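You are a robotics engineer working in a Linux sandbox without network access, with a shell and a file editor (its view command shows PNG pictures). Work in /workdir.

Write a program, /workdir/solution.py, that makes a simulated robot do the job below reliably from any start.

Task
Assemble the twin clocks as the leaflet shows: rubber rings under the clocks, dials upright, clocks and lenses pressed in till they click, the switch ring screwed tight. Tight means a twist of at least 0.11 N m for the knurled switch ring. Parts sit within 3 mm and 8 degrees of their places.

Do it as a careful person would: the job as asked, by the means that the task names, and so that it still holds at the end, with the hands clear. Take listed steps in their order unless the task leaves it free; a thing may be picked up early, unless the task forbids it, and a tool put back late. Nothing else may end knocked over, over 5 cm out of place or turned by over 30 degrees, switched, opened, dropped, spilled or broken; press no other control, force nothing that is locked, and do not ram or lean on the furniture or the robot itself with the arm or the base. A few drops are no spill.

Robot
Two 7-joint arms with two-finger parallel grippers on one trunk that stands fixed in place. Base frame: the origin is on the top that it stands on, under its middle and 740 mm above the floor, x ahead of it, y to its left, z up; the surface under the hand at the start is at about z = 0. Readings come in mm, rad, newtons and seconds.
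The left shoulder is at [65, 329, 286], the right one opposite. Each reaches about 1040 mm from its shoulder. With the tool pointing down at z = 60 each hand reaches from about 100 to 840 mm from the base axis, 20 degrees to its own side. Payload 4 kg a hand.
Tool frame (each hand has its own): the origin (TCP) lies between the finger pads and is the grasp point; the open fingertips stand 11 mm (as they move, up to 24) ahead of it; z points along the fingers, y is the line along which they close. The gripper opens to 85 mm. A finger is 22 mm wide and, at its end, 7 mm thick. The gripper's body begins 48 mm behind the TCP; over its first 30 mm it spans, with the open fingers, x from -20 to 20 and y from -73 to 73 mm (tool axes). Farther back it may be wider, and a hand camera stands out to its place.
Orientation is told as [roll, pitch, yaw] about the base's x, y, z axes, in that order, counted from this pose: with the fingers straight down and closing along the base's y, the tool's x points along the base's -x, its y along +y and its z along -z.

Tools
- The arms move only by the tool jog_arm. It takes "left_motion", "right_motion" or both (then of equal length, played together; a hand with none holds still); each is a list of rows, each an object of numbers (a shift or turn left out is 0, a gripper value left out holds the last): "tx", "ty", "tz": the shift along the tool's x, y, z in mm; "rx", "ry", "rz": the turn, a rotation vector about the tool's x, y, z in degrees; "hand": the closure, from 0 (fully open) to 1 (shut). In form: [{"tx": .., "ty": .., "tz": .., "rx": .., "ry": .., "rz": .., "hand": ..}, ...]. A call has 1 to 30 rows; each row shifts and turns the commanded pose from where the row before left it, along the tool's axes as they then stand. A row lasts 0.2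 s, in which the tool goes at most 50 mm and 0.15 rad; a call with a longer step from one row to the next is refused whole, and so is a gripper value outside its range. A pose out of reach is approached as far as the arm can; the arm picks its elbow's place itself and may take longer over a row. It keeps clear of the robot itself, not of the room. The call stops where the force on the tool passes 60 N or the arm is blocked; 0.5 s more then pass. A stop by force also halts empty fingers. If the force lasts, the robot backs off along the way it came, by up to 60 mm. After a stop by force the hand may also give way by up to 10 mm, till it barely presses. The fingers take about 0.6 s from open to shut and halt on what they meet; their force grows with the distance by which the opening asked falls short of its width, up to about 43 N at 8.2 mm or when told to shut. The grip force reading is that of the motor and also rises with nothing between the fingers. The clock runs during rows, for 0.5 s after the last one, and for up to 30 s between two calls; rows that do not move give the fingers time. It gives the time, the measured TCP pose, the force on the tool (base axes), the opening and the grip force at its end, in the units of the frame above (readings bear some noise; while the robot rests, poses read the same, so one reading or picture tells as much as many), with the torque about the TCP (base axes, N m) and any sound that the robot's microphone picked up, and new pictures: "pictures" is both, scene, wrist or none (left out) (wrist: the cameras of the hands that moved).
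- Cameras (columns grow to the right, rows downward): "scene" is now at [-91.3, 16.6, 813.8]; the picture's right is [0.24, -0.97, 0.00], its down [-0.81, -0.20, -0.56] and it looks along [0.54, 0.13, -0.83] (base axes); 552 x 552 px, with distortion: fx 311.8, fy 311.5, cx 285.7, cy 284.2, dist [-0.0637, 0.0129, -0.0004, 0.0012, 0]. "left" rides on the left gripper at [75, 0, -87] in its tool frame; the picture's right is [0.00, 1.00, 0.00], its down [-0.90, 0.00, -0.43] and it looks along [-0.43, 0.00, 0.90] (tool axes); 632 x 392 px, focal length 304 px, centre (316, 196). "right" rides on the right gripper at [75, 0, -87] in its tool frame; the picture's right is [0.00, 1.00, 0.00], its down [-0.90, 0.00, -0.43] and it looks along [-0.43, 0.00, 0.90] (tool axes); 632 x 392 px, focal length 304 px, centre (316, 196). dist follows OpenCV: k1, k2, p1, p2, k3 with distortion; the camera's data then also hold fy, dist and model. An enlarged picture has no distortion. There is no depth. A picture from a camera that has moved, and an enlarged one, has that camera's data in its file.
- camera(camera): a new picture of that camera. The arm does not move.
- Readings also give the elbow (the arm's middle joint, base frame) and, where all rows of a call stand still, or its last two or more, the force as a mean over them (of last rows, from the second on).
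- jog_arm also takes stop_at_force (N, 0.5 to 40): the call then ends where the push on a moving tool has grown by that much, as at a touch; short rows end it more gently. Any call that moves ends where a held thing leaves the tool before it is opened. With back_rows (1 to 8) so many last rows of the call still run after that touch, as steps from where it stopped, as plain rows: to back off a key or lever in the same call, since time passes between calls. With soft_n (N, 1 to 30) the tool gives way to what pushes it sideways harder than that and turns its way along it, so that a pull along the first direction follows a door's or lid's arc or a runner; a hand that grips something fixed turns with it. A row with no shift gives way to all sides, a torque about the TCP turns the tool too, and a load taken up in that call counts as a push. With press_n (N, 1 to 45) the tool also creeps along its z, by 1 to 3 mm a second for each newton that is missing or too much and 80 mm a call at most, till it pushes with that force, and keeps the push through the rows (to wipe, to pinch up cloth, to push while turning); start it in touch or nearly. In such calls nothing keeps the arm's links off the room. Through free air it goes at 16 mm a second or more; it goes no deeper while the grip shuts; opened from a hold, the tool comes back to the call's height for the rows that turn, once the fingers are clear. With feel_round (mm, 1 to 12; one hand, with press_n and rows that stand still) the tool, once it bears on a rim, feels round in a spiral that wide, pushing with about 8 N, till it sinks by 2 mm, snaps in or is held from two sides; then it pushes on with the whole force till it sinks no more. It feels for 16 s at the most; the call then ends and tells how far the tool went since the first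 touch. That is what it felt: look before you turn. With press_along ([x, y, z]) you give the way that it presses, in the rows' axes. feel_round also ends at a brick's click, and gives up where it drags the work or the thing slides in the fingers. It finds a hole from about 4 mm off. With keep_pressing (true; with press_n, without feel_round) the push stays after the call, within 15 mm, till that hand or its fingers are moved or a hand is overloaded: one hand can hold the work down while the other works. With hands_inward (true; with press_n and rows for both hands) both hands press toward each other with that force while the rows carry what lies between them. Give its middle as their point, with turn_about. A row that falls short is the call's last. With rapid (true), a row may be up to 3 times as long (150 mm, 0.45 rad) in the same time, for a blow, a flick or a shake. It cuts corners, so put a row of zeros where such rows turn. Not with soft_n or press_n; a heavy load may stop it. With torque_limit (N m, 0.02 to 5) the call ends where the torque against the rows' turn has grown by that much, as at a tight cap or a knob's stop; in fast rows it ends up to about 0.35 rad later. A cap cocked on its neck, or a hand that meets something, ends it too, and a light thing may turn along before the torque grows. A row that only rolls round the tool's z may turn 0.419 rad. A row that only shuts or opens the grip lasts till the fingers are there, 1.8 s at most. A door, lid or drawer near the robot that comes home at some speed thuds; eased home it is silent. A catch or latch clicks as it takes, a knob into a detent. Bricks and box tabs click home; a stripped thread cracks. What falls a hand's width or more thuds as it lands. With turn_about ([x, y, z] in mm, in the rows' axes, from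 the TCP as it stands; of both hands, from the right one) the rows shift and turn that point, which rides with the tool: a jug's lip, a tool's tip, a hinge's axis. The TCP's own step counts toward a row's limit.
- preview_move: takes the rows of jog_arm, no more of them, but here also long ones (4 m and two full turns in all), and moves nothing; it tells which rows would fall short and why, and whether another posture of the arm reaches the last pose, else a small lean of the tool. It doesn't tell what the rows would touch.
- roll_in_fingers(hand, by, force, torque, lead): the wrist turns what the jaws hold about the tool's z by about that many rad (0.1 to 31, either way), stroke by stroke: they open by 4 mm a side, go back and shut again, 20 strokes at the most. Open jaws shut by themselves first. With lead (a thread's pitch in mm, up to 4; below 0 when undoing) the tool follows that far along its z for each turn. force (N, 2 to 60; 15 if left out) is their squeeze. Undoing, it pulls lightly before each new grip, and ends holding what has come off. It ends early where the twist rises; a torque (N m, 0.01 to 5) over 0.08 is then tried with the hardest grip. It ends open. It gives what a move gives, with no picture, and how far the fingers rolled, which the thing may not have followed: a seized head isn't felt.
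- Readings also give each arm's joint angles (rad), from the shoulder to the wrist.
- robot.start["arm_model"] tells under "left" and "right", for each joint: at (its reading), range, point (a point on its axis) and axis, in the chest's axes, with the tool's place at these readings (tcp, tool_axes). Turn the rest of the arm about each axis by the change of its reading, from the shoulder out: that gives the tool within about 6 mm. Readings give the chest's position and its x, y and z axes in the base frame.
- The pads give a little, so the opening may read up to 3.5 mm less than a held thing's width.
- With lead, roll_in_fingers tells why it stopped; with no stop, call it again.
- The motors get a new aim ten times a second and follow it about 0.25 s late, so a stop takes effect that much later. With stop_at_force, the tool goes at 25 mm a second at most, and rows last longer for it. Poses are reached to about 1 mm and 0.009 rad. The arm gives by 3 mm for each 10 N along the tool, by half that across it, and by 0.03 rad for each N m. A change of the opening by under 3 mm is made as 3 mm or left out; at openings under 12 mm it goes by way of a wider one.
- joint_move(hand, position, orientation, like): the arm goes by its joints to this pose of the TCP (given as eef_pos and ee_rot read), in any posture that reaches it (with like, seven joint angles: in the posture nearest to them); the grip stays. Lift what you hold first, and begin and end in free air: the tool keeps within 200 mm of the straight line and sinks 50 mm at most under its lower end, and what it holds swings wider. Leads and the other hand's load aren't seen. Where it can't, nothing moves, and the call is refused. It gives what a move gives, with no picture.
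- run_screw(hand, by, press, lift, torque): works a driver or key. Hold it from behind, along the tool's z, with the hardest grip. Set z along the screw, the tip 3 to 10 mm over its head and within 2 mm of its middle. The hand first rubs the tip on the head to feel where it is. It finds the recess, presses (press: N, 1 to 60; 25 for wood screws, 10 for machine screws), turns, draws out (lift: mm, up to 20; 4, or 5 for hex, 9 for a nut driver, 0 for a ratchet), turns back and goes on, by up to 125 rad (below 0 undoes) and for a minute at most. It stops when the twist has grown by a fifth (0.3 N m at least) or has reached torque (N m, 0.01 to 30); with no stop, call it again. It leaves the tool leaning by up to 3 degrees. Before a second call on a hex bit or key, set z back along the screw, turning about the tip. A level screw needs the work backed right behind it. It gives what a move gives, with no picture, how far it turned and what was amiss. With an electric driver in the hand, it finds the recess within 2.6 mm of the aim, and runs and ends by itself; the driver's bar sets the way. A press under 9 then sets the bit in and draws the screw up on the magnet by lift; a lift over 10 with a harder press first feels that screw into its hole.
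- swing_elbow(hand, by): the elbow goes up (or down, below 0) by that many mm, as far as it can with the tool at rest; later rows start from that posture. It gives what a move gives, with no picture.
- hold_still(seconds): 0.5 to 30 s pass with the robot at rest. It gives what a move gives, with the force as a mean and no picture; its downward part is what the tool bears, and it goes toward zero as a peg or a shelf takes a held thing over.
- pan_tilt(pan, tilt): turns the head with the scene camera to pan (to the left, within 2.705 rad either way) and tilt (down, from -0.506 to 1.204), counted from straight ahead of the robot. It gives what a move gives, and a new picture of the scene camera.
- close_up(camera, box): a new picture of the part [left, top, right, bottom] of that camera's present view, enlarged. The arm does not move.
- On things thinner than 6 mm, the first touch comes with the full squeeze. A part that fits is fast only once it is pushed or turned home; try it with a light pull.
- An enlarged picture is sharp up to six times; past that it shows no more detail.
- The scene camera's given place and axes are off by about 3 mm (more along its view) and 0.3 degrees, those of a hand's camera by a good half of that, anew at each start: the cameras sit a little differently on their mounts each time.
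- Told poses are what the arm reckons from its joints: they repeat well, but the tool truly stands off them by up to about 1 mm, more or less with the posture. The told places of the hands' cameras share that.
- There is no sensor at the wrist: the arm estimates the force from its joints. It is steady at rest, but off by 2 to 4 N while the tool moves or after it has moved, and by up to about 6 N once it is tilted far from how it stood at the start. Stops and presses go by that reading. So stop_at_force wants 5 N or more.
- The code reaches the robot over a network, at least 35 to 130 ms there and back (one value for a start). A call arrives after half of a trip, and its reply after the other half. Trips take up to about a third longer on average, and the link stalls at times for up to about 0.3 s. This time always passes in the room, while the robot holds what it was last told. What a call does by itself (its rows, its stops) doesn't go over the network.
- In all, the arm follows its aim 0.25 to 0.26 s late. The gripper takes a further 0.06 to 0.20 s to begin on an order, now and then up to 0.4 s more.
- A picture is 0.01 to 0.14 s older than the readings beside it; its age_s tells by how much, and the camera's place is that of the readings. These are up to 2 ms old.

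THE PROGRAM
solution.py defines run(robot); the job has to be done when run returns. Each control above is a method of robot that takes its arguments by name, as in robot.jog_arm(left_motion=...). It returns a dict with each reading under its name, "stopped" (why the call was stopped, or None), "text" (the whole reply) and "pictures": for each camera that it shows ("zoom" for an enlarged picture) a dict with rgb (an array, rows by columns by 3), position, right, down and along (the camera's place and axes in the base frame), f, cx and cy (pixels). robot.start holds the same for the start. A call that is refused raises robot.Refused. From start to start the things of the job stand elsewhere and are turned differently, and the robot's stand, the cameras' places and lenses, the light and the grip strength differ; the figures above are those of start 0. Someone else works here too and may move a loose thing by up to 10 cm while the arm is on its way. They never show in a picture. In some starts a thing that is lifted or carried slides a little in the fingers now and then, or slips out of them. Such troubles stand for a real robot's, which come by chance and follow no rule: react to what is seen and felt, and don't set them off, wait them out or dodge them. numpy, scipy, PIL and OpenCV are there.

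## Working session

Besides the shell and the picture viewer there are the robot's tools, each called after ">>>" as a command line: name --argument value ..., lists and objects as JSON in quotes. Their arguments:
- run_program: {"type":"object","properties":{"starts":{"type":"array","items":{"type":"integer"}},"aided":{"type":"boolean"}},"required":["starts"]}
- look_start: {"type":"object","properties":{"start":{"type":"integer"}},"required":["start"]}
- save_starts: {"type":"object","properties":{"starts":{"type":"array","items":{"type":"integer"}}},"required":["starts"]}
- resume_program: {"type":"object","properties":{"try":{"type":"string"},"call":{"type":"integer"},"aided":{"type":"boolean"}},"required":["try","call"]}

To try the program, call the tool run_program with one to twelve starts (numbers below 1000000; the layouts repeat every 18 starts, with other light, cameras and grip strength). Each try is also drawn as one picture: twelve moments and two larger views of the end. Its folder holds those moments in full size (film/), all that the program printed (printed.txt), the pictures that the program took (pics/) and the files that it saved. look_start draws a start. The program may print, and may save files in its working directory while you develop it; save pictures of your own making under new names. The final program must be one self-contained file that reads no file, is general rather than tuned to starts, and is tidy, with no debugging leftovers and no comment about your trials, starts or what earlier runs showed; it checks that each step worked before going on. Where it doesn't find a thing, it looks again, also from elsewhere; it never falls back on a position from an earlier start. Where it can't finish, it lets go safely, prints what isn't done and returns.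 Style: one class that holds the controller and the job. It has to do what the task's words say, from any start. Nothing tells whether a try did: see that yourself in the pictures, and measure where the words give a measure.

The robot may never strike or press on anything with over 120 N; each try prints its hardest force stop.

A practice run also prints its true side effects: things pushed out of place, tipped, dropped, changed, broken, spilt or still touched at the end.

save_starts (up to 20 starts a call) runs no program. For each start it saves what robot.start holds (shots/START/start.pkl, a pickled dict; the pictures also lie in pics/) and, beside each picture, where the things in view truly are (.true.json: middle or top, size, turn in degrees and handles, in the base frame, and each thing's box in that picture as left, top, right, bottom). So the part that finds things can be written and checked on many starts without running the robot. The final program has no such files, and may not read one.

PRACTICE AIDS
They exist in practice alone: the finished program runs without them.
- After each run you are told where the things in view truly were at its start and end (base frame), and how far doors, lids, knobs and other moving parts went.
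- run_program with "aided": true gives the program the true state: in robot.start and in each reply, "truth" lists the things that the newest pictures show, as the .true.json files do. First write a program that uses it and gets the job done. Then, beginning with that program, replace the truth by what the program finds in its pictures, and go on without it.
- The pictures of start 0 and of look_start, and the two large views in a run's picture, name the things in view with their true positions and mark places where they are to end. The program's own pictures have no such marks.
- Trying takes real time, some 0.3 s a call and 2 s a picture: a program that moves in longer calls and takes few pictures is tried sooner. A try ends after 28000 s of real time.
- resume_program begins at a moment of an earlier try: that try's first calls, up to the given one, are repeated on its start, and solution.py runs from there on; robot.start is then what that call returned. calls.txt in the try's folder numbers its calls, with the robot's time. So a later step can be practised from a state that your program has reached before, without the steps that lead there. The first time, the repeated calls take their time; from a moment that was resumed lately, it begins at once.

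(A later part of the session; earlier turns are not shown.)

```bash
cd /workdir && cat src/30_vision.py src/40_bench.py src/42_setup.py src/45_survey.py
```

```text
    # ---------------------------------------------------------------- vision

    def balance(self, view):
        """Sets a camera's colour gains by the wood of the board."""
        wood = view.image[self.shade(view, "wood") > 0.9]
        if len(wood) > 2000:
            self.gain[view.camera] = (WOOD / np.median(wood, 0)).astype(np.float32)

    def log_colour(self, view):
        return np.log(view.image * self.gain[view.camera] + np.float32(12))

    def shade(self, view, name):
        """How surely, from 0 to 1, each pixel has a certain shade."""
        red, green, blue = cv2.split(self.log_colour(view))
        warm, cold = red - green, blue - green
        light = np.maximum(np.maximum(red, green), blue)
        dark = ramp(light, np.log(95), np.log(65))
        plain = ramp(np.maximum(np.abs(warm + 0.02) * 0.8, np.abs(cold + 0.2 * warm)), 0.105, 0.06)
        wood = ramp(warm, -0.04, 0.02) * ramp(cold, -0.07, -0.11) * ramp(red - blue, 0.9, 0.7) * (1 - dark)
        mat = ramp(warm, -0.08, -0.14) * ramp(np.minimum(-warm, -cold), 0.45, 0.33) * ramp(cold, 0.1, 0.03)
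        colours = {"green": ramp(np.minimum(-warm, -cold), 0.25, 0.45), "blue": ramp(cold, 0.35, 0.55),
                   "orange": ramp(red - blue, 0.75, 1.05) * ramp(warm, 0.15, 0.3)}
        return {
            "dark": dark * ramp(np.hypot(warm, cold), 0.3, 0.18),
            "dim": ramp(light, np.log(130), np.log(100)) * ramp(np.hypot(warm, cold), 0.2, 0.12),
            "plain": plain,
            "metal": 0.5 + 0.5 * plain,
            "grey": plain * ramp(light, np.log(60), np.log(80)),
            "wood": wood,
            "taken": 1 - np.maximum(wood, mat),
            "colourless": 1 - np.maximum.reduce([wood, mat, *colours.values()]),
            **colours,
        }[name]

    def redrawn(self, view, point, half_size, grain, along=None):
        """A view turned to a point or to a direction, centred on the point, at so many mm a pixel."""
        along = unit(point - view.position) if along is None else along
        aim = swing(UP, view.axes.T @ along)
        new = Record(camera=view.camera, told=view.told, aim=view.aim @ aim, grain=grain, centre=np.zeros(2),
                     position=view.position, axes=view.axes @ aim, focal=(point - view.position) @ along / grain)
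        size = 2 * int(half_size / grain) + 1
        new.centre = size // 2 - self.project(new, point)
        source, target = (np.array([[v.focal, 0, v.centre[0]], [0, v.focal, v.centre[1]], [0, 0, 1]])
                          for v in (view, new))
        warp = target @ aim.T @ np.linalg.inv(source)
        smooth = cv2.GaussianBlur(view.image.astype(np.float32), None, max(0.5 * view.focal / new.focal, 0.7))
        new.image = cv2.warpPerspective(smooth, warp, (size, size), borderMode=cv2.BORDER_REPLICATE)
        new.seen = cv2.warpPerspective(view.seen, warp, (size, size))
        return new

    def features(self, view, shades, blur):
        """Edges by their doubled direction, then the wanted shades, as layers of one picture."""
        colour = self.log_colour(view)
        across, down = (cv2.Sobel(colour, -1, *order) / 4 for order in ((1, 0), (0, 1)))
        strength = np.sqrt((across ** 2 + down ** 2).sum(-1)) + 1e-6
        weight = (1 - np.exp(-(strength / 0.2) ** 1.5)) / strength ** 2
        layers = [weight * (across ** 2 - down ** 2).sum(-1), weight * 2 * (across * down).sum(-1)]
        layers += [2 * self.shade(view, name) - 1 for name in shades]
        stack = np.dstack(layers) * view.seen[..., None]
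        return cv2.GaussianBlur(stack.astype(np.float32), None, blur)

    def edge_normals(self, view, points, tangents):
        pixels = self.project(view, points)
        step = self.project(view, points + 0.1 * tangents) - pixels
        return pixels, unit(step[:, ::-1] * [1, -1] + 1e-12), np.linalg.norm(step, axis=1) * 10 * view.grain

    def pattern(self, view, edges, patches):
        """Pixels, with weights for the layers of the features, for some edges and shaded patches."""
        pixels, normals, lengths = self.edge_normals(view, *edges[:2])
        weights = np.zeros((len(pixels), 2 + len(patches)))
        weights[:, 0], weights[:, 1] = normals[:, 0] ** 2 - normals[:, 1] ** 2, 2 * normals[:, 0] * normals[:, 1]
        weights *= (edges[2] * lengths / lengths.sum())[:, None]
        for layer, (points, shares) in enumerate(patches, 2):
            pixels = np.vstack([pixels, self.project(view, points)])
            weights = np.vstack([weights, np.outer(shares, np.arange(weights.shape[1]) == layer)])
        return pixels, weights

    def votes(self, view, features, pattern, anchor, places):
        """How well a pattern, made for a thing at an anchor, fits with the thing at other places."""
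        offsets = (pattern[0] - self.project(view, anchor)).round().astype(int)
        half = np.abs(offsets).max()
        kernel = np.zeros((2 * half + 1, 2 * half + 1, features.shape[2]), np.float32)
        np.add.at(kernel, (offsets[:, 1] + half, offsets[:, 0] + half), pattern[1])
        padded = cv2.copyMakeBorder(features, *[half] * 4, cv2.BORDER_CONSTANT)
        return sample(cv2.matchTemplate(padded, kernel, cv2.TM_CCORR), self.project(view, places))

    def nearest_edges(self, view, points, tangents, reach):
        """For points on a model's edges: where the picture has its edge, and how clear that is."""
        pixels, normals, _ = self.edge_normals(view, points, tangents)
        steps = np.arange(-round(reach / view.grain) - 1, round(reach / view.grain) + 1.1, 0.5)
        line = pixels[:, None] + normals[:, None] * steps[:, None]
        colour = sample(self.log_colour(view), line)
        seen = sample(view.seen, line).min(1) > 0.99
        contrast = np.linalg.norm(colour[:, 4:] - colour[:, :-4], axis=2)
        peak = np.zeros_like(contrast)
        peak[:, 1:-1] = (contrast[:, 1:-1] >= np.maximum(contrast[:, 2:], contrast[:, :-2])) * contrast[:, 1:-1]
        best = (np.sqrt(peak) * (1 - 0.6 * (steps[2:-2] / steps[-1]) ** 2)).argmax(1)
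        clear = ramp(peak[np.arange(len(best)), best], 0.04, 0.16) * seen
        return pixels + normals * steps[2:-2][best, None], normals, clear, seen

    def fit_edges(self, views, model, values, reaches, slack):
        """Draws a model's edges onto those of the pictures; `slack` is how far each value may be expected to go.

        model(view, values, edges) gives the view as the values correct it, and the edges' points and tangents
        in the room; it picks the edges anew when they are None, and gives them back as its last result.
        """
        start = values = np.array(values, float)
        for reach in reaches:
            misses, slopes, clear, in_view = [], [], [], 0
            for view in views:
                corrected, points, tangents, edges = model(view, values, None)
                found, normals, clarity, seen = self.nearest_edges(corrected, points, tangents, reach)
                miss = [((self.project(*model(view, values + nudge, edges)[:2]) - found) * normals).sum(1) * view.grain
                        for nudge in np.vstack([0 * values, np.diag(slack) * 1e-3])]
                misses.append(miss[0])
                slopes.append((np.array(miss[1:]) - miss[0]).T * 1e3)
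                clear.append(clarity)
                in_view += seen.sum()
            misses, slopes, clear = map(np.concatenate, (misses, slopes, clear))
            left = misses
            for _ in range(4):
                weights = clear / (1 + (left / (0.3 * reach)) ** 2) * 150 * len(views) / len(misses)
                change = -np.linalg.solve((slopes.T * weights) @ slopes + np.eye(len(values)),
                                          (slopes.T * weights) @ misses + (values - start) / slack)
                left = misses + slopes @ change
            values = values + change * slack
        return values, float(clear @ (np.abs(left) < 0.5 * reach) / max(in_view, len(clear) / 8))

    # ----------------------------------------------------------------- bench

    @staticmethod
    def placed(place, points):
        """Points of a thing that stands flat at (x, y, heading), in the room."""
        return np.asarray(points, float) @ cv2.Rodrigues(UP * place[2])[0].T + [place[0], place[1], 0]

    def spot_flat(self, views, model, around, span, headings, grain):
        """The best (x, y, heading) for a flat-standing thing near a point, with its score."""
        points = model.edges[0]
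        anchor = np.r_[around[:2], points[:, 2].mean()]
        size = np.linalg.norm(points[:, :2], axis=1).max() + span + 20
        steps = np.arange(-span, span + 1, grain)
        places = anchor + lattice(steps, steps, [0])
        scores = np.zeros((len(headings), len(places)))
        for view in views:
            view = self.redrawn(view, anchor, size, grain, -UP)
            features = self.features(view, model.shades, 1.2)
            for row, angle in zip(scores, headings):
                place = (*anchor[:2], angle)
                edges = (self.placed(place, points), self.placed((0, 0, angle), model.edges[1]), 1.5)
                patches = [(self.placed(place, patch), shares) for patch, shares in model.patches]
                row += self.votes(view, features, self.pattern(view, edges, patches), anchor, places) / len(views)
        row, column = np.unravel_index(scores.argmax(), scores.shape)
        return np.r_[places[column, :2], headings[row]], float(scores.max())

    def fit_flat(self, views, model, place, reaches, grain, slack=(5, 5, 0.1), mount_slack=(1e-4,) * 6):
        """Refines a flat-standing thing's place, and with it the mount of the camera that took the views."""
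        camera, (points, tangents) = views[0].camera, model.edges
        anchor = np.r_[place[:2], points[:, 2].mean()]
        size = np.linalg.norm(points[:, :2], axis=1).max() * 1.2 + 10

        def edges_for(view, values, _):
            turned = self.placed((0, 0, values[2]), tangents)
            return self.remount(view, values[3:]), self.placed(values, points), turned, None

        values, quality = self.fit_edges([self.redrawn(view, anchor, size, grain) for view in views], edges_for,
                                         np.r_[place, self.mount[camera]], reaches, np.r_[slack, mount_slack])
        self.mount[camera] = values[3:]
        for view in views:
            self.remount(view, values[3:])
        return values[:3], quality

    def head_zoom(self, x, y):
        """The head camera's enlarged picture round a point, given in the board's frame."""
        size = self.head_view.image.shape[0]
        half = 0.31 * self.head_view.focal
        pixel = np.clip(self.project(self.head_view, self.placed(self.board, [x, y, 0])), half, size - half)
        return self.enlarged("scene", np.r_[pixel - half, pixel + half])

    def take_overview(self):
        for hand in HANDS:
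            self.park(hand)
        self.overview = [self.head_zoom(-30, y) for y in (200, -150)]

    def spot_housing(self):
        place, score = self.spot_flat(self.overview, housing_model(self.fitted), self.board, 170,
                                      np.arange(0, 360, 6) * DEG, 2.5)
        log("spot housing", place, score)
        if score < 1.2:
            raise Setback("the housing is not in sight")
        return place

    def calibrate(self, hand):
        """Finds the true mount of a hand's camera, and the housing's place, in pictures from several sides."""
        self.use(hand)
        views, model, middle = [], housing_model(self.fitted), np.r_[self.housing[:2], 85]
        for yaw in (0, 90, 180, 45, 135):
            rotation = turn(UP, SIDE[hand] * yaw * DEG) @ TOOL_DOWN
            eye = middle - rotation @ CAMERA_AXES @ [0, -44, 220]
            if len(views) < 3 and self.travel(hand, eye - rotation @ CAMERA_AT, rotation):
                views.append(self.close_up(hand, middle, 99))
        if views:
            self.balance(views[0])
            place, _ = self.spot_flat(views, model, self.housing, 20, self.housing[2] + np.arange(-6, 7, 2) * DEG, 1.2)
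            place, quality = self.fit_flat(views, model, place, (4, 3, 2, 1.5, 1, 1), 0.4,
                                           mount_slack=(2, 2, 2, 0.003, 0.003, 0.003))
            log("calibrate", hand, len(views), place, quality, self.mount[hand] * [1, 1, 1, 1e3, 1e3, 1e3])
            if quality < 0.6:
                self.mount[hand] = np.zeros(6)
                raise Setback(f"the {hand} camera's pictures of the housing do not agree")
            self.housing = place

    def calibrate_head(self):
        """Corrects the head camera by the housing, whose place the hands know better."""
        model = housing_model(self.fitted)
        self.take_overview()
        place, _ = self.spot_flat(self.overview, model, self.housing, 30, self.housing[2:], 1.5)
        self.mount["scene"][:3] += np.r_[self.housing[:2] - place[:2], 0] @ self.head_view.told[1]
        views = [self.remount(view, self.mount["scene"]) for view in self.overview]
        _, quality = self.fit_flat(views, model, self.housing, (7, 6, 4, 3, 2, 1.5), 0.8,
                                   slack=(1e-3, 1e-3, 1e-5), mount_slack=(3, 3, 4, 0.005, 0.005, 0.005))
        log("head", quality)
        if quality < 0.55:
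            self.mount["scene"] = np.zeros(6)
            raise Setback("the head camera and the hands' cameras do not agree")
        self.remount(self.head_view, self.mount["scene"])
        self.board, _ = self.fit_flat(views, BOARD, self.board, (10, 7, 5, 3, 2), 1.0)
        self.leaflet, _ = self.fit_flat(views + [self.head_view], LEAFLET, self.leaflet, (10, 7, 5, 3), 1.5)

    def learn_bench(self, pan):
        """Finds the board, the leaflet and the housing, and calibrates all cameras."""
        for hand in HANDS:
            self.park(hand)
        self.state = self.robot.pan_tilt(pan=pan, tilt=1.1)
        self.head_view = self.view("scene", self.state["pictures"]["scene"])
        self.board, score = self.spot_flat([self.head_view], BOARD, (300, 60), 200, np.arange(-30, 31, 3) * DEG, 4)
        if score < 0.8:
            raise Setback("the board is not in sight")
        self.take_overview()
        self.balance(self.overview[0])
        self.leaflet, _ = self.spot_flat([self.head_view], LEAFLET, self.placed(self.board, [190, 0, 0]), 200,
                                         self.board[2] + np.arange(-24, 25, 3) * DEG, 4)
        self.housing = self.spot_housing()
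        self.draw_maps()
        for hand in HANDS:
            self.calibrate(hand)
        self.calibrate_head()
        self.draw_maps()

    def survey(self):
        """A fresh look over the bench, which also notices a housing that has been moved."""
        self.take_overview()
        model, reaches = housing_model(self.fitted), (5, 4, 3, 2, 1.5)
        place, quality = self.fit_flat(self.overview, model, self.housing, reaches, 0.8)
        log("survey", place - self.housing, quality)
        if quality < 0.55:
            place, _ = self.fit_flat(self.overview, model, self.spot_housing(), (9, 7) + reaches, 0.8)
        if np.abs((place - self.housing) * [1, 1, 80]).max() > 2.5:
            self.housing = place
        self.draw_maps()

    def fixtures(self):
        """Outlines, at their tops, of the housing with what is fitted to it."""
        fitted = [circle(*seat.at, seat.foot + SHAPES[seat.part].height, SHAPES[seat.part].radius)
                  for seat in self.fitted]
        return [self.placed(self.housing, block) for block in HOUSING_BLOCKS + fitted]

    def leaflet_sheet(self):
        return self.placed(self.leaflet, on_leaflet(rectangle(0, 297, -212, 212, 0)))

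    def draw_maps(self):
        """The heights of what stands fixed, and those that a travelling hand keeps above."""
        def raised(heights, tops):
            for top in tops:
                cells = ((top[:, :2] - MAP_ORIGIN) / MAP_CELL * 16).round().astype(np.int32)[:, ::-1]
                layer = cv2.fillConvexPoly(np.zeros_like(heights), cv2.convexHull(cells.copy()), top[0, 2], shift=4)
                heights = np.maximum(heights, layer)
            return heights

        slope = np.tan(LEAFLET_LEAN)
        bench = [self.placed(self.board, top) for top in (rectangle(-110, 110, -280, 280, BOARD_TOP), LENS_HOLDER)]
        bench += [self.placed(self.leaflet, rectangle(z * slope - 3, 180, -214, 214, z)) for z in range(4, 272, 4)]
        bench = raised(np.zeros(MAP_SHAPE, np.float32), bench + self.fixtures())
        margin = cv2.getStructuringElement(cv2.MORPH_ELLIPSE, (9, 9))
        self.heights = raised(bench, ROBOT_BLOCKS)
        self.airspace = np.maximum(self.heights, np.maximum(cv2.dilate(bench, margin), CLUTTER_HEIGHT))

    def sightings(self, view, sign, on_housing):
        """Points where a view shows a sign of a part, each with how well it does."""
        shade, band, lacking, lift, _ = sign
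        blocks = ROBOT_BLOCKS + ([] if on_housing else self.fixtures())
        bodies = [self.leaflet_sheet()] + [np.vstack([np.minimum(top, [1e4, 1e4, 300]), top * [1, 1, 0]]) for top in blocks]
        grain, middle = 1.5, np.array(view.image.shape[1::-1]) / 2
        middle = self.on_level(view, middle, BOARD_TOP + lift)
        top = self.redrawn(self.masked(view, bodies), middle, 400, grain, -UP)

        def share(name, inner, outer):
            steps = np.arange(-round(outer / grain), round(outer / grain) + 1) * grain
            radii = np.hypot(steps, steps[:, None])
            kernel = ((radii >= inner) & (radii <= outer)).astype(np.float32)
            has, seen = (cv2.filter2D(image, -1, kernel / kernel.sum())
                         for image in (self.shade(top, name) * top.seen, top.seen))
            return has / np.maximum(seen, 0.6), seen

        score = share(shade, *band)[0]
        for has, seen in (share(shade if on_housing else "taken", *other) for other in lacking):
            score -= 0.7 * has + 0.3 * (1 - seen)
        peaks = (score >= cv2.dilate(score, np.ones((17, 17), np.uint8))) & (score > 0.12)
        found = []
        for row, column in zip(*np.nonzero(peaks)):
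            ray = self.on_level(top, (column, row), np.arange(135.0, 0, -2)[:, None])
            point = ray[np.argmax(ray[:, 2] <= np.minimum(self.height_at(ray), CUP_RIM) + lift)]
            if ((BENCH_AREA[0] < point[:2]) & (point[:2] < BENCH_AREA[1])).all():
                darkness = sample(self.shade(top, "dim"), self.project(top, point + circle(0, 0, 8, 10))).mean()
                found.append(Record(point=point, score=float(score[row, column]), darkness=darkness))
        return found
```

```bash
cd /workdir && cat src/50_parts.py src/55_search.py
```

```text
    # ----------------------------------------------------------------- parts

    @staticmethod
    def hidden(shape, points, eye):
        """Which points, in a part's frame, the part itself hides from an eye."""
        steps = np.geomspace(0.7, 2 * shape.size, 18)[:, None, None]
        probes = points + steps * unit(eye - points)
        radius, height = np.hypot(probes[..., 0], probes[..., 1]), probes[..., 2] + shape.height / 2
        outer = np.interp(height, shape.profile[:, 1], shape.profile[:, 0], left=0, right=0)
        return ((radius < outer - 0.3) & (radius > shape.bore * 1.01)
                & (np.abs(probes[..., 2]) < shape.height / 2 - 0.05)).any(0)

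    def outline(self, shape, eye):
        """The edges of a part that an eye in its frame sees."""
        facing = swing(UP, unit(-eye))
        loops = list(shape.marks)
        for rim in shape.rims:
            local = (rim - eye) @ facing
            loops.append(rim[cv2.convexHull((local[:, :2] / local[:, 2:] * 100).astype(np.float32),
                                            returnPoints=False).ravel()])
        points, tangents = along_loops(loops, shape.size / 12)
        keep = ~self.hidden(shape, points, eye)
        return points[keep], tangents[keep]

    def part_pattern(self, view, shape, centre, axis):
        frame = swing(UP, axis)
        eye = (view.position - centre) @ frame
        points, tangents = self.outline(shape, eye)
        patches = []
        for skin in shape.skins.values():
            areas = (skin[:, 3:] * unit(eye - skin[:, :3])).sum(1)
            skin, areas = skin[areas > 0], areas[areas > 0]
            areas = areas * ~self.hidden(shape, skin[:, :3], eye)
            patches.append((skin[:, :3] @ frame.T + centre, areas))
        whole = max(sum(areas.sum() for _, areas in patches), shape.area)
        patches = [(skin, 0.6 * areas / whole) for skin, areas in patches]
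        return self.pattern(view, (points @ frame.T + centre, tangents @ frame.T, 1.0), patches)

    def likeness(self, name, views, centre, axis):
        """How well each view shows a part at a pose: by its edges, and by its shades."""
        shape, scores = SHAPES[name], []
        for view in views:
            view = self.redrawn(view, centre, shape.size * 1.3, shape.size / 45)
            pixels, weights = self.part_pattern(view, shape, centre, axis)
            layers = (sample(self.features(view, shape.skins, 0.7), pixels) * weights).sum(0)
            scores.append((layers[:2].sum(), layers[2:].sum()))
        return np.array(scores)

    def refine(self, name, views, centre, axis, slack=(5, 5, 5, 0.3, 0.3), frame=None, rough=True):
        """A part's pose fitted to the edges; the slack is along and about the axes of a frame."""
        shape, frame = SHAPES[name], swing(UP, axis) if frame is None else frame
        upright = swing(UP, axis)

        def pose_of(values):
            return centre + frame @ values[:3], cv2.Rodrigues(frame[:, :2] @ values[3:])[0] @ upright

        def edges_for(view, values, edges):
            position, rotation = pose_of(values)
            edges = edges or self.outline(shape, (view.position - position) @ rotation)
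            return view, edges[0] @ rotation.T + position, edges[1] @ rotation.T, edges

        near = [self.redrawn(view, centre, shape.size * 1.5, shape.size / 60) for view in views]
        reaches = shape.size / 30 * np.array([3, 2.4, 1.8, 1.3] * rough + [1, 0.8, 0.8])
        values, _ = self.fit_edges(near, edges_for, np.zeros(5), reaches, np.array(slack))
        position, rotation = pose_of(values)
        scores = self.likeness(name, views, position, rotation[:, 2])
        return Record(name=name, centre=position, axis=rotation[:, 2], scores=scores, score=scores.mean(0).sum())

    @staticmethod
    def attitudes(name, step):
        """Directions that a part's axis may have as it lies about."""
        tilts = {"lens": (30, 60, 90, 120, 155, 180), "clock": (25, 45, 63, 83, 180), "ring": (18, 35, 55, 90)}
        return [UP] + [heading(angle) * np.sin(tilt) + UP * np.cos(tilt)
                       for tilt in np.array(tilts[name.split()[1]]) * DEG
                       for angle in np.arange(0, 2 * np.pi, step / max(np.sin(tilt), 0.01))]

    def best_places(self, name, views, point, places, axes, grain):
        """For each direction of a part's axis, the best of some places near a point; the best of them first."""
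        shape = SHAPES[name]
        span = np.linalg.norm(places - point, axis=1).max()
        near = [self.redrawn(view, point, shape.size + span, grain) for view in views]
        features = [self.features(view, shape.skins, 1.3) for view in near]
        trials = []
        for axis in axes:
            scores = sum(self.votes(view, layers, self.part_pattern(view, shape, point, axis), point, places)
                         for view, layers in zip(near, features))
            scores[places[:, 2] + (shape.corners @ swing(UP, axis)[2]).min() < -4] = -9
            trials.append((scores.max(), places[scores.argmax()], axis))
        return [trial[1:] for trial in sorted(trials, key=lambda trial: -trial[0])]

    def standing(self, name, views, point, level, span):
        """The best fit of a part that stands upright on some level near a point."""
        shape = SHAPES[name]
        point, steps = np.r_[point[:2], level + shape.height / 2], np.arange(-span, span, shape.size / 50)
        centre, _ = self.best_places(name, views, point, point + lattice(steps, steps, [0]), [UP], shape.size / 50)[0]
        return self.refine(name, views, centre, UP, (2, 2, 0.01, 1e-4, 1e-4), rough=False)

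    def recognise(self, name, views, point, span=20, levels=(0, BOARD_TOP)):
        """The pose that fits a part best near a point, in pictures from several directions."""
        grain = SHAPES[name].size / 20
        steps = np.arange(-span, span + 0.1, 1.5 * grain)
        places = point + lattice(steps, steps, np.arange(-22, 22, 1.5 * grain))
        trials = self.best_places(name, views, point, places, self.attitudes(name, 18 * DEG), grain)
        free, upright = (max(fits, key=lambda fit: fit.score) for fits in (
            [self.refine(name, views, *trial) for trial in trials[:6]],
            [self.standing(name, views, point, level, span) for level in levels]))
        allowance = 0.25 if angle_between(free.axis, UP) < 25 * DEG else 0.05
        return upright if upright.score + allowance > free.score else free

    def read_dial(self, views, clock):
        """The direction of a clock's needle, how clearly it shows, and which of the clocks this is."""
        spokes = circle(0, 0, 0, 1, 360) @ swing(UP, clock.axis).T
        hub = clock.centre + 23.5 * clock.axis
        lines = (hub + np.arange(4, 20, 0.5)[:, None, None, None] * spokes
                 + np.arange(-2.5, 2.6, 0.25)[:, None, None] * np.cross(clock.axis, spokes))
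        needle, clarity, marks = 0, 0, 0
        for view in views:
            view = self.redrawn(view, hub, 30, 0.25)
            colour = sample(self.log_colour(view), self.project(view, lines))
            red = colour @ [1, -0.5, -0.5]
            red = red - np.median(red)
            redness = np.sqrt(np.maximum(red, 0)).mean(0) ** 2
            around = (redness.max(0).argmax() + np.arange(-15, 16)) % 360
            weights = np.maximum(redness[:, around] - 0.7 * redness.max(), 0).sum(0)
            needle = needle + unit(weights @ spokes[around] + 1e-12) * redness.max() ** 2
            clarity = max(clarity, float(redness.max()))
            light = (255 * ramp(np.exp(colour[:, 10, :, 1]), 0, 300)).astype(np.uint8)
            marks += np.mean((light - cv2.medianBlur(light, 19).astype(float)) ** 3)
        return unit(needle + 1e-12), clarity, "black clock" if marks > 0 else "white clock"

    def ease(self, hand, position, rotation=TOOL_DOWN):
        """How easily, up to 1, a hand reaches a pose; below 0 if it does not."""
        return min(self.reach_margin(hand, position, rotation) / 100, 1)

    def hands_for(self, point):
        return sorted(HANDS, key=lambda hand: -self.ease(hand, point + 60 * UP) - 1e-4 * SIDE[hand] * (point[1] - 200))

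    def two_views(self, point, radius, hands):
        for hand in hands:
            self.use(hand)
            views = self.look_at(hand, point, radius)
            views += self.look_at(hand, point, radius, views) if views else []
            if len(views) == 2:
                return views
        return []

    @staticmethod
    def upright(part):
        return angle_between(part.axis, UP) < 7 * DEG

    def plausible(self, part):
        edges, shades = part.scores.mean(0)
        if KIND[part.name] == "lens" and part.axis[2] > -0.5 and shades < 0.15:
            return False
        return edges > 0.36 and part.score > 0.6

    def examine(self, seat, point):
        """The pose of a seat's part near a point, from close by; None if it is not there."""
        name = seat.part
        radius = SHAPES[name].size + 14
        levels = {0.0, BOARD_TOP, *self.height_at(point + circle(0, 0, 0, 10, 4)).tolist()}
        if np.linalg.norm(point - self.seat_centre(seat)) < 25:
            levels = {seat.foot + 1.5, seat.mouth}
        levels = [level for level in levels if abs(level + SHAPES[name].height / 2 - point[2]) < 45]
        views = self.two_views(point, radius, self.hands_for(point))
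        if not views or not levels:
            return None
        part = self.recognise(name, views, point, 20, levels)
        if part.score > 0.45 and not (self.upright(part) and self.plausible(part)):
            views += self.look_at(views[0].camera, part.centre, radius, views)
            part = self.recognise(name, views, part.centre, 12, levels)
        log("examine", name, point, "->", part.centre, part.axis, part.scores.ravel())
        if not self.plausible(part):
            return None
        part.views, part.needle = views, None
        if KIND[name] == "clock" and self.upright(part):
            part.needle, clarity, identity = self.read_dial(views, part)
            log("dial", np.arctan2(*part.needle[1::-1]) / DEG, clarity, identity)
            if clarity < 0.08 or identity != name:
                return None
        return part

    def wide_views(self, hand):
        """Pictures of one half of the bench from a raised hand."""
        self.use(hand)
        views, side = [], SIDE[hand]
        for x, y, z, yaw in ((200, 130, 420, 0), (270, 100, 400, 90)):
            rotation = turn(UP, side * yaw * DEG) @ TOOL_DOWN
            if self.travel(hand, [x, self.board[1] + side * y, z] - rotation @ CAMERA_AT, rotation):
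                views.append(self.picture(hand))
        return views

    def candidates(self, name, views, on_housing=False, strictness=1.0):
        """Points worth a closer look for a part, the likeliest first."""
        points = []
        for sign in SIGNS[name]:
            found = [spot for view in views for spot in self.sightings(view, sign, on_housing)
                     if spot.score > sign[-1] * strictness]
            dial = {"black clock": 0.3, "white clock": -0.1}.get(name, 0)
            points += [spot.point for spot in sorted(found, key=lambda spot: -spot.score - dial * spot.darkness)]
        return points

    def leads(self, seat):
        """Ever less likely places to look for a part."""
        name, views = seat.part, list(self.overview)
        if seat.label in self.begun:
            yield self.seat_centre(seat)
        yield from self.candidates(name, views)[:3]
        if self.lost_at is not None:
            yield self.lost_at
        self.survey()
        yield from self.candidates(name, self.overview)[:4]
        for hand in HANDS:
            views += self.wide_views(hand)
            yield from self.candidates(name, views[-2:])[:4]
        yield from self.candidates(name, views, on_housing=True)[:4]
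        yield self.seat_centre(seat)
        self.survey()
        views += [self.head_zoom(x, y) for x in (-150, 130) for y in (-400, 0, 400)]
        yield from self.candidates(name, views, strictness=0.5)[:8]

    def find(self, seat):
        tried = [self.seat_centre(other) for other in self.fitted if KIND[other.part] == KIND[seat.part]]
        for point in self.leads(seat):
            if all(np.linalg.norm(point - other) > 16 for other in tried):
                tried.append(point)
                part = self.examine(seat, point)
                if part and all(np.linalg.norm(part.centre - self.seat_centre(other)) > 8
                                for other in self.fitted if other.part == seat.part):
                    return part
        raise Setback(f"no {seat.part} is to be seen")
```

```bash
cd /workdir && cat src/60_grasp.py
```

```text
    # -------------------------------------------------------------- grasping

    @staticmethod
    def grips(name, for_fitting):
        """Ways to hold a part, each with its centre and its axis in the tool's frame."""
        hold, shape = HOLDS[KIND[name]], SHAPES[name]
        asides = (0,) if shape.bore else (0, -5, 5)
        if for_fitting:
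            choices = [0], asides, [hold.depth], hold.heights[:1]
        else:
            choices = np.arange(-165, 181, 15) * DEG, asides, (3, 6, 10), hold.heights
        for tilt, aside, depth, height, offset in itertools.product(*choices, {hold.offset, -hold.offset}):
            axis = turn([0, 1, 0], tilt) @ -UP
            centre = [aside, offset, tip_reach(hold.width) - depth] - axis * (height - shape.height / 2)
            yield Record(name=name, centre=centre, axis=axis, width=hold.width, for_fitting=for_fitting,
                         cost=abs(aside) / (4 if for_fitting else 25) + (10 - depth) / 14)
        if KIND[name] == "lens" and not for_fitting:
            for end, aside, depth in itertools.product((1, -1), (0, -5, 5), (3, 6)):
                yield Record(name=name, centre=np.array([aside, 0, tip_reach(shape.height) - depth]),
                             axis=np.array([0.0, end, 0.0]), width=shape.height, for_fitting=False, cost=1.5 - depth / 14)

    @staticmethod
    def tool_poses(grip, centre, axis):
        """The downward tool poses, all round a part's axis, that put it at a pose."""
        across = np.array([1.0, 0, 0]) if abs(grip.axis[1]) > 0.7 else np.array([0, 1.0, 0])
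        across = unit(across - grip.axis * (across @ grip.axis))
        in_tool = np.column_stack([np.cross(across, grip.axis), across, grip.axis])
        spins = np.arctan2(axis[1], axis[0]) + np.arange(24)[:, None] * 15 * DEG
        rotations = swing(UP, axis) @ Rotation.from_rotvec(spins * UP).as_matrix() @ in_tool.T
        return [(centre - rotation @ grip.centre, rotation) for rotation in rotations
                if rotation[2, 2] < -np.cos(62 * DEG)]

    @staticmethod
    def rest_poses(name, top_towards):
        """A part's axis with the height of its centre: as it stands, and as it lies on its side."""
        shape = SHAPES[name]
        sideways = [(direction, shape.radius) for direction in top_towards if not shape.bore]
        return [(UP, shape.height / 2)] + sideways

    def ways_to_rest(self, grip, top_towards):
        """Tool poses over level ground at the origin that set a held part down, the uprighting ones if any."""
        points = np.vstack([self.tool_points(grip.width), self.tool_points(grip.width + 12)])
        ways = [Record(axis=axis, position=position, rotation=rotation)
                for axis, height in self.rest_poses(grip.name, top_towards)
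                for position, rotation in self.tool_poses(grip, UP * height, axis)
                if (points @ rotation[2]).min() + position[2] > 1.4]
        return [way for way in ways if way.axis[2] == 1] or ways

    @staticmethod
    def wrist_strain(hand, rotation):
        """How near, from 0 to 1, the wrist's last joint is to its ends."""
        yaw = np.arctan2(-rotation[1, 0], -rotation[0, 0])
        return float(ramp(abs(wrap(yaw - SIDE[hand] * 130 * DEG)), 110 * DEG, 170 * DEG))

    def crowding(self, views, points):
        """The share of some points that lie, for all that the views tell, in a loose thing."""
        taken = np.ones(len(points))
        for view in views:
            if not hasattr(view, "bare"):
                view.bare = (1 - self.shade(view, "taken")) * view.seen
            taken = np.minimum(taken, 1 - sample(view.bare, self.project(view, points)))
        return float((taken * (points[:, 2] < self.height_at(points) + 25)).mean())

    def grasps(self, part, seat, for_fitting):
        """Grasps of a part that keep clear of what is fixed, the best first."""
        found, views = [], part.views + self.overview
        for grip in self.grips(part.name, for_fitting):
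            poses = self.tool_poses(grip, part.centre, part.axis)
            ways = self.ways_to_rest(grip, [heading(0)]) if poses else []
            if not ways:
                continue
            cost = grip.cost + 4 * (ways[0].axis[2] < 1) + 1.5 * min(1 + way.rotation[2, 2] for way in ways)
            for spare in (17, 8):
                fingers = self.finger_points(grip.width + spare)
                points = np.vstack([self.finger_points(grip.width), self.tool_points(grip.width + spare)])
                points = np.vstack([points, points[-150:] * [1.1, 1.1, 1]])
                for position, rotation in poses:
                    approach = [(position - rotation[:, 2] * back, rotation) for back in (0, 12, 40)]
                    room = self.clearance(approach, points, self.heights)
                    if room < 1.2:
                        continue
                    total = (cost + 0.6 * (spare < 17) + 1.5 * (1 + rotation[2, 2]) + ramp(room, 4, 0)
                             + 12 * self.crowding(views, fingers @ rotation.T + position))
                    total += sum(1.5 for other, turned in self.failed_grasps
                                 if np.linalg.norm(other - position) < 12 and abs(turned[:, 1] @ rotation[:, 1]) > 0.9)
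                    for hand in HANDS:
                        ease = self.ease(hand, position, rotation)
                        effort = total + 1.5 * (1 - ease) + self.wrist_strain(hand, rotation)
                        effort += 0.3 * (hand != part.views[0].camera)
                        effort += 0.02 * (3 - np.trace(self.pose(hand)[1].T @ rotation))
                        if for_fitting:
                            effort += 4 * (self.ease(hand, self.seat_centre(seat)) < 0.05)
                            if part.needle is not None:
                                effort += 2 * self.wrist_strain(hand, swing(part.needle, self.needle_aim()) @ rotation)
                        if ease > 0:
                            found.append(Record(hand=hand, grip=grip, opening=grip.width + spare, cost=effort,
                                                position=position, rotation=rotation, offset=grip.centre[1]))
        return sorted(found, key=lambda grasp: grasp.cost)

    def hover(self, position, rotation, points, away):
        """The nearest place, some way off a pose, from which the tool can travel."""
        for distance in (60, 75, 95, 120, 150):
            if self.clearance([(position + away * distance, rotation)], points, self.airspace) >= HEADWAY:
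                break
        return position + away * distance

    @staticmethod
    def varied(options, count):
        """The first few of some options that differ clearly in the tool's orientation."""
        chosen = []
        for option in options:
            if all(np.trace(other.rotation.T @ option.rotation) < 2.95 or other.hand != option.hand for other in chosen):
                chosen.append(option)
                yield option
                if len(chosen) == count:
                    return

    def approach(self, part, seat):
        """Brings a hand over a part, ready for the best grasp that its arm can make."""
        for for_fitting in (True, False):
            grasps = list(self.varied(self.grasps(part, seat, for_fitting), 30))
            log("grasps", for_fitting, len(grasps), [g.hand[0] + "%.1f" % g.cost for g in grasps[:4]])
            for insist, batch in ((False, grasps[:8]), (True, grasps[:2]), (False, grasps[8:])):
                for grasp in sorted(batch, key=lambda grasp: grasp.hand != batch[0].hand):
                    hand, rotation = grasp.hand, grasp.rotation
                    start = self.hover(grasp.position - 10 * rotation[:, 2], rotation,
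                                       self.tool_points(grasp.opening), -rotation[:, 2])
                    self.use(hand)
                    if abs(self.width(hand) - grasp.opening) > 2:
                        self.open_to(hand, grasp.opening)
                    if self.travel(hand, start, rotation, [(grasp.position, rotation)], insist):
                        return grasp
        raise Setback(f"the {part.name} lies where no hand can grasp it")

    def confirm(self, part, hand):
        """The part's pose as the hand that is about to grasp it sees it."""
        view = self.close_up(hand, part.centre, SHAPES[part.name].size + 10)
        if np.array_equal(part.axis, UP) or part.axis[2] > 0.99999:
            again = self.refine(part.name, [view], part.centre, UP, (2, 2, 0.01, 1e-4, 1e-4))
        else:
            again = self.refine(part.name, part.views + [view], part.centre, part.axis, (2, 2, 2, 0.1, 0.1))
        log("confirm", again.centre - part.centre, again.scores.ravel())
        if again.scores[-1].sum() < 0.45 or np.linalg.norm(again.centre - part.centre) > 4:
            raise Setback(f"the {part.name} is no longer where it was")
        return again

    def pick(self, part, seat):
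        grasp = self.approach(part, seat)
        hand, grip, rotation = grasp.hand, grasp.grip, grasp.rotation
        log("grasp", hand, grip.centre, grip.axis, "tool z", rotation[:, 2], "x", rotation[:, 0], grasp.opening, grasp.cost)
        self.failed_grasps.append((grasp.position, rotation))
        seen = self.confirm(part, hand)
        position = seen.centre - rotation @ grip.centre
        start = position - rotation[:, 2] * ((position - self.pose(hand)[0]) @ rotation[:, 2])
        self.glide(hand, [(start, rotation)])
        if self.feel_towards(hand, position, rotation) > 2.5:
            log("down", self.pose(hand)[0] - position)
            self.move(hand, start)
            raise Setback(f"the fingers met something on their way to the {part.name}")
        self.jog(hand, [{"hand": 1.0}])
        log("closed", self.width(hand), self.state[hand + "_finger_force"], self.state[hand + "_contact_force"])
        if abs(self.width(hand) - grip.width) > 3.2:
            self.open_to(hand, grasp.opening)
            self.move(hand, start)
            raise Setback(f"the fingers did not close on the {part.name}")
        here, turned = self.pose(hand)
        grip.hand, grip.centre, grip.axis = hand, (seen.centre - here) @ turned, seen.axis @ turned
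        grip.centre[1] = grasp.offset
        grip.needle = None if part.needle is None else part.needle @ turned
        self.grip = grip
        self.glide(hand, self.line((here, turned), (here + 12 * UP, rotation), 6)
                   + self.line((here + 12 * UP, rotation), (start + 12 * UP, rotation), 20))
        self.check_grip()
        self.failed_grasps.pop()

    def check_grip(self):
        grip = self.grip
        log("width", self.width(grip.hand))
        if abs(self.width(grip.hand) - grip.width) > 3.2:
            raise Setback(f"the {grip.name} has left the fingers")

    def look_in_hand(self):
        """Corrects the held part's pose in the tool's frame by a picture, and notes if it has slid too far."""
        grip, shape = self.grip, SHAPES[self.grip.name]
        self.check_grip()
        position, rotation = self.pose(grip.hand)
        centre, axis = position + rotation @ grip.centre, rotation @ grip.axis
        view = self.close_up(grip.hand, centre, shape.size + 12)
        frame, slack = rotation @ swing(UP, grip.axis), (1.5, 0.5, 2, 0.01, 0.03)
        fit = self.refine(grip.name, [view], centre, axis, slack, frame)
        log("in hand", (fit.centre - centre) @ rotation, (fit.axis - axis) @ rotation / DEG, fit.scores.ravel())
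        places = centre + lattice(np.arange(-5, 5.1, 0.5), [0], np.arange(-3, 8.1, 0.5)) @ rotation.T
        axes = [turn(rotation[:, 1], angle * DEG) @ axis for angle in range(-40, 41, 8)]
        slid = max((self.refine(grip.name, [view], *trial, slack, frame)
                    for trial in self.best_places(grip.name, [view], centre, places, axes, shape.size / 40)[:3]),
                   key=lambda other: other.score)
        log("   slid", (slid.centre - centre) @ rotation, (slid.axis - axis) @ rotation / DEG, slid.scores.ravel())
        fit = slid if slid.score > fit.score + 0.15 else fit
        save("inhand", view, self, fit)
        truly(self, grip.name, centre, rotation)
        if fit.scores[0, 0] < 0.25:
            grip.for_fitting = False
            return
        grip.centre, grip.axis = (fit.centre - position) @ rotation, fit.axis @ rotation
        grip.for_fitting &= angle_between(grip.axis, -UP) < 10 * DEG and np.linalg.norm(fit.centre - centre) < 5
        if grip.needle is not None:
            needle, clarity, _ = self.read_dial([view], fit)
            log("needle in hand", angle_between(needle @ rotation, grip.needle) / DEG, clarity)
            grip.needle = needle @ rotation if clarity > 0.2 else grip.needle

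    def let_go(self, spare):
        """Opens the fingers and draws them back along the tool."""
        hand, grip = self.grip.hand, self.grip
        self.open_to(hand, grip.width + spare)
        self.grip = None
        self.withdraw(hand)

    def withdraw(self, hand):
        position, rotation = self.pose(hand)
        points = self.tool_points(self.width(hand), self.holding(hand))
        if self.clearance([(position, rotation)], points, self.airspace) < HEADWAY:
            clear = self.hover(position, rotation, points, -rotation[:, 2])
            self.glide(hand, self.line((position, rotation), (clear, rotation), 20))

    def free_spots(self, name):
        """Bare, level places on the board where a hand can take a part up again, the roomiest first."""
        spots = []
        for spot in self.placed(self.board, lattice(np.arange(-75, 76, 15), np.arange(-245, 246, 15), [BOARD_TOP])):
            room = 0
            for radius in np.arange(0, SHAPES[name].size + 46, 6):
                ring = spot + circle(0, 0, 0, radius, 24)
                off_level = self.height_at(ring) - BOARD_TOP
                if off_level.max() > 0 or self.crowding(self.overview, ring + 4 * UP) > 0.05:
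                    break
                if off_level.min() < 0 and radius < SHAPES[name].size + 10:
                    break
                room = radius - SHAPES[name].size
            ease = max(min(self.ease(hand, spot + 20 * UP), self.ease(hand, np.r_[self.housing[:2], 90]))
                       for hand in HANDS)
            if room > 8 and ease > 0.3:
                spots.append((room / 20 + ease, spot))
        return sorted(spots, key=lambda entry: -entry[0])

    def set_down(self):
        """Stands the held part on a free spot, or else lays it there so that it can be stood up next."""
        grip, hand = self.grip, self.grip.hand
        points = self.tool_points(grip.width + 12)
        here, turned = self.pose(hand)
        options = []
        ways = self.ways_to_rest(grip, [heading(angle * DEG) for angle in range(0, 360, 30)])
        for merit, spot in self.free_spots(grip.name)[:60]:
            for way in ways:
                position, ease = spot + way.position, self.ease(hand, spot + way.position, way.rotation)
                if way.axis[2] < 1:
                    onward = swing(UP, unit(UP + way.axis)) @ turn(UP, np.arctan2(-way.axis[1], -way.axis[0]))
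                    onward = (spot + 20 * UP, onward @ TOOL_DOWN)
                    ease = min(ease, self.ease(hand, *onward), self.clearance([onward], points[80:], self.airspace - 45))
                if ease > 0 and self.clearance([(position, way.rotation)], points, self.heights) > 1.2:
                    hull = points[80:] @ way.rotation.T + position
                    cost = (np.linalg.norm(position - here) / 400 + 0.15 * (3 - np.trace(turned.T @ way.rotation))
                            + self.wrist_strain(hand, way.rotation) + 2 * (1 + way.rotation[2, 2]) - merit - 1.5 * ease
                            + 3 * (hull[:, 2] < self.height_at(hull, self.airspace)).mean())
                    options.append(Record(hand=hand, position=position, rotation=way.rotation, cost=cost, spot=spot))
        options = list(self.varied(sorted(options, key=lambda option: option.cost), 24))
        for insist, batch in ((False, options), (True, options[:3])):
            for option in batch:
                position, rotation = option.position, option.rotation
                above = self.hover(position, rotation, self.tool_points(grip.width, grip), UP)
                if self.travel(hand, above, rotation, [(position, rotation), (position - 70 * rotation[:, 2], rotation)], insist):
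                    log("set down at", option.spot, "tool z", rotation[:, 2], "axis", rotation @ grip.axis)
                    self.check_grip()
                    self.glide(hand, self.line((above, rotation), (position + 14 * UP, rotation), 20))
                    self.feel_towards(hand, position - 0.5 * UP, rotation, 3)
                    log("landed", self.pose(hand)[0] - position)
                    self.let_go(12)
                    return
        raise Setback(f"there is no place in reach to set the {grip.name} down")
```

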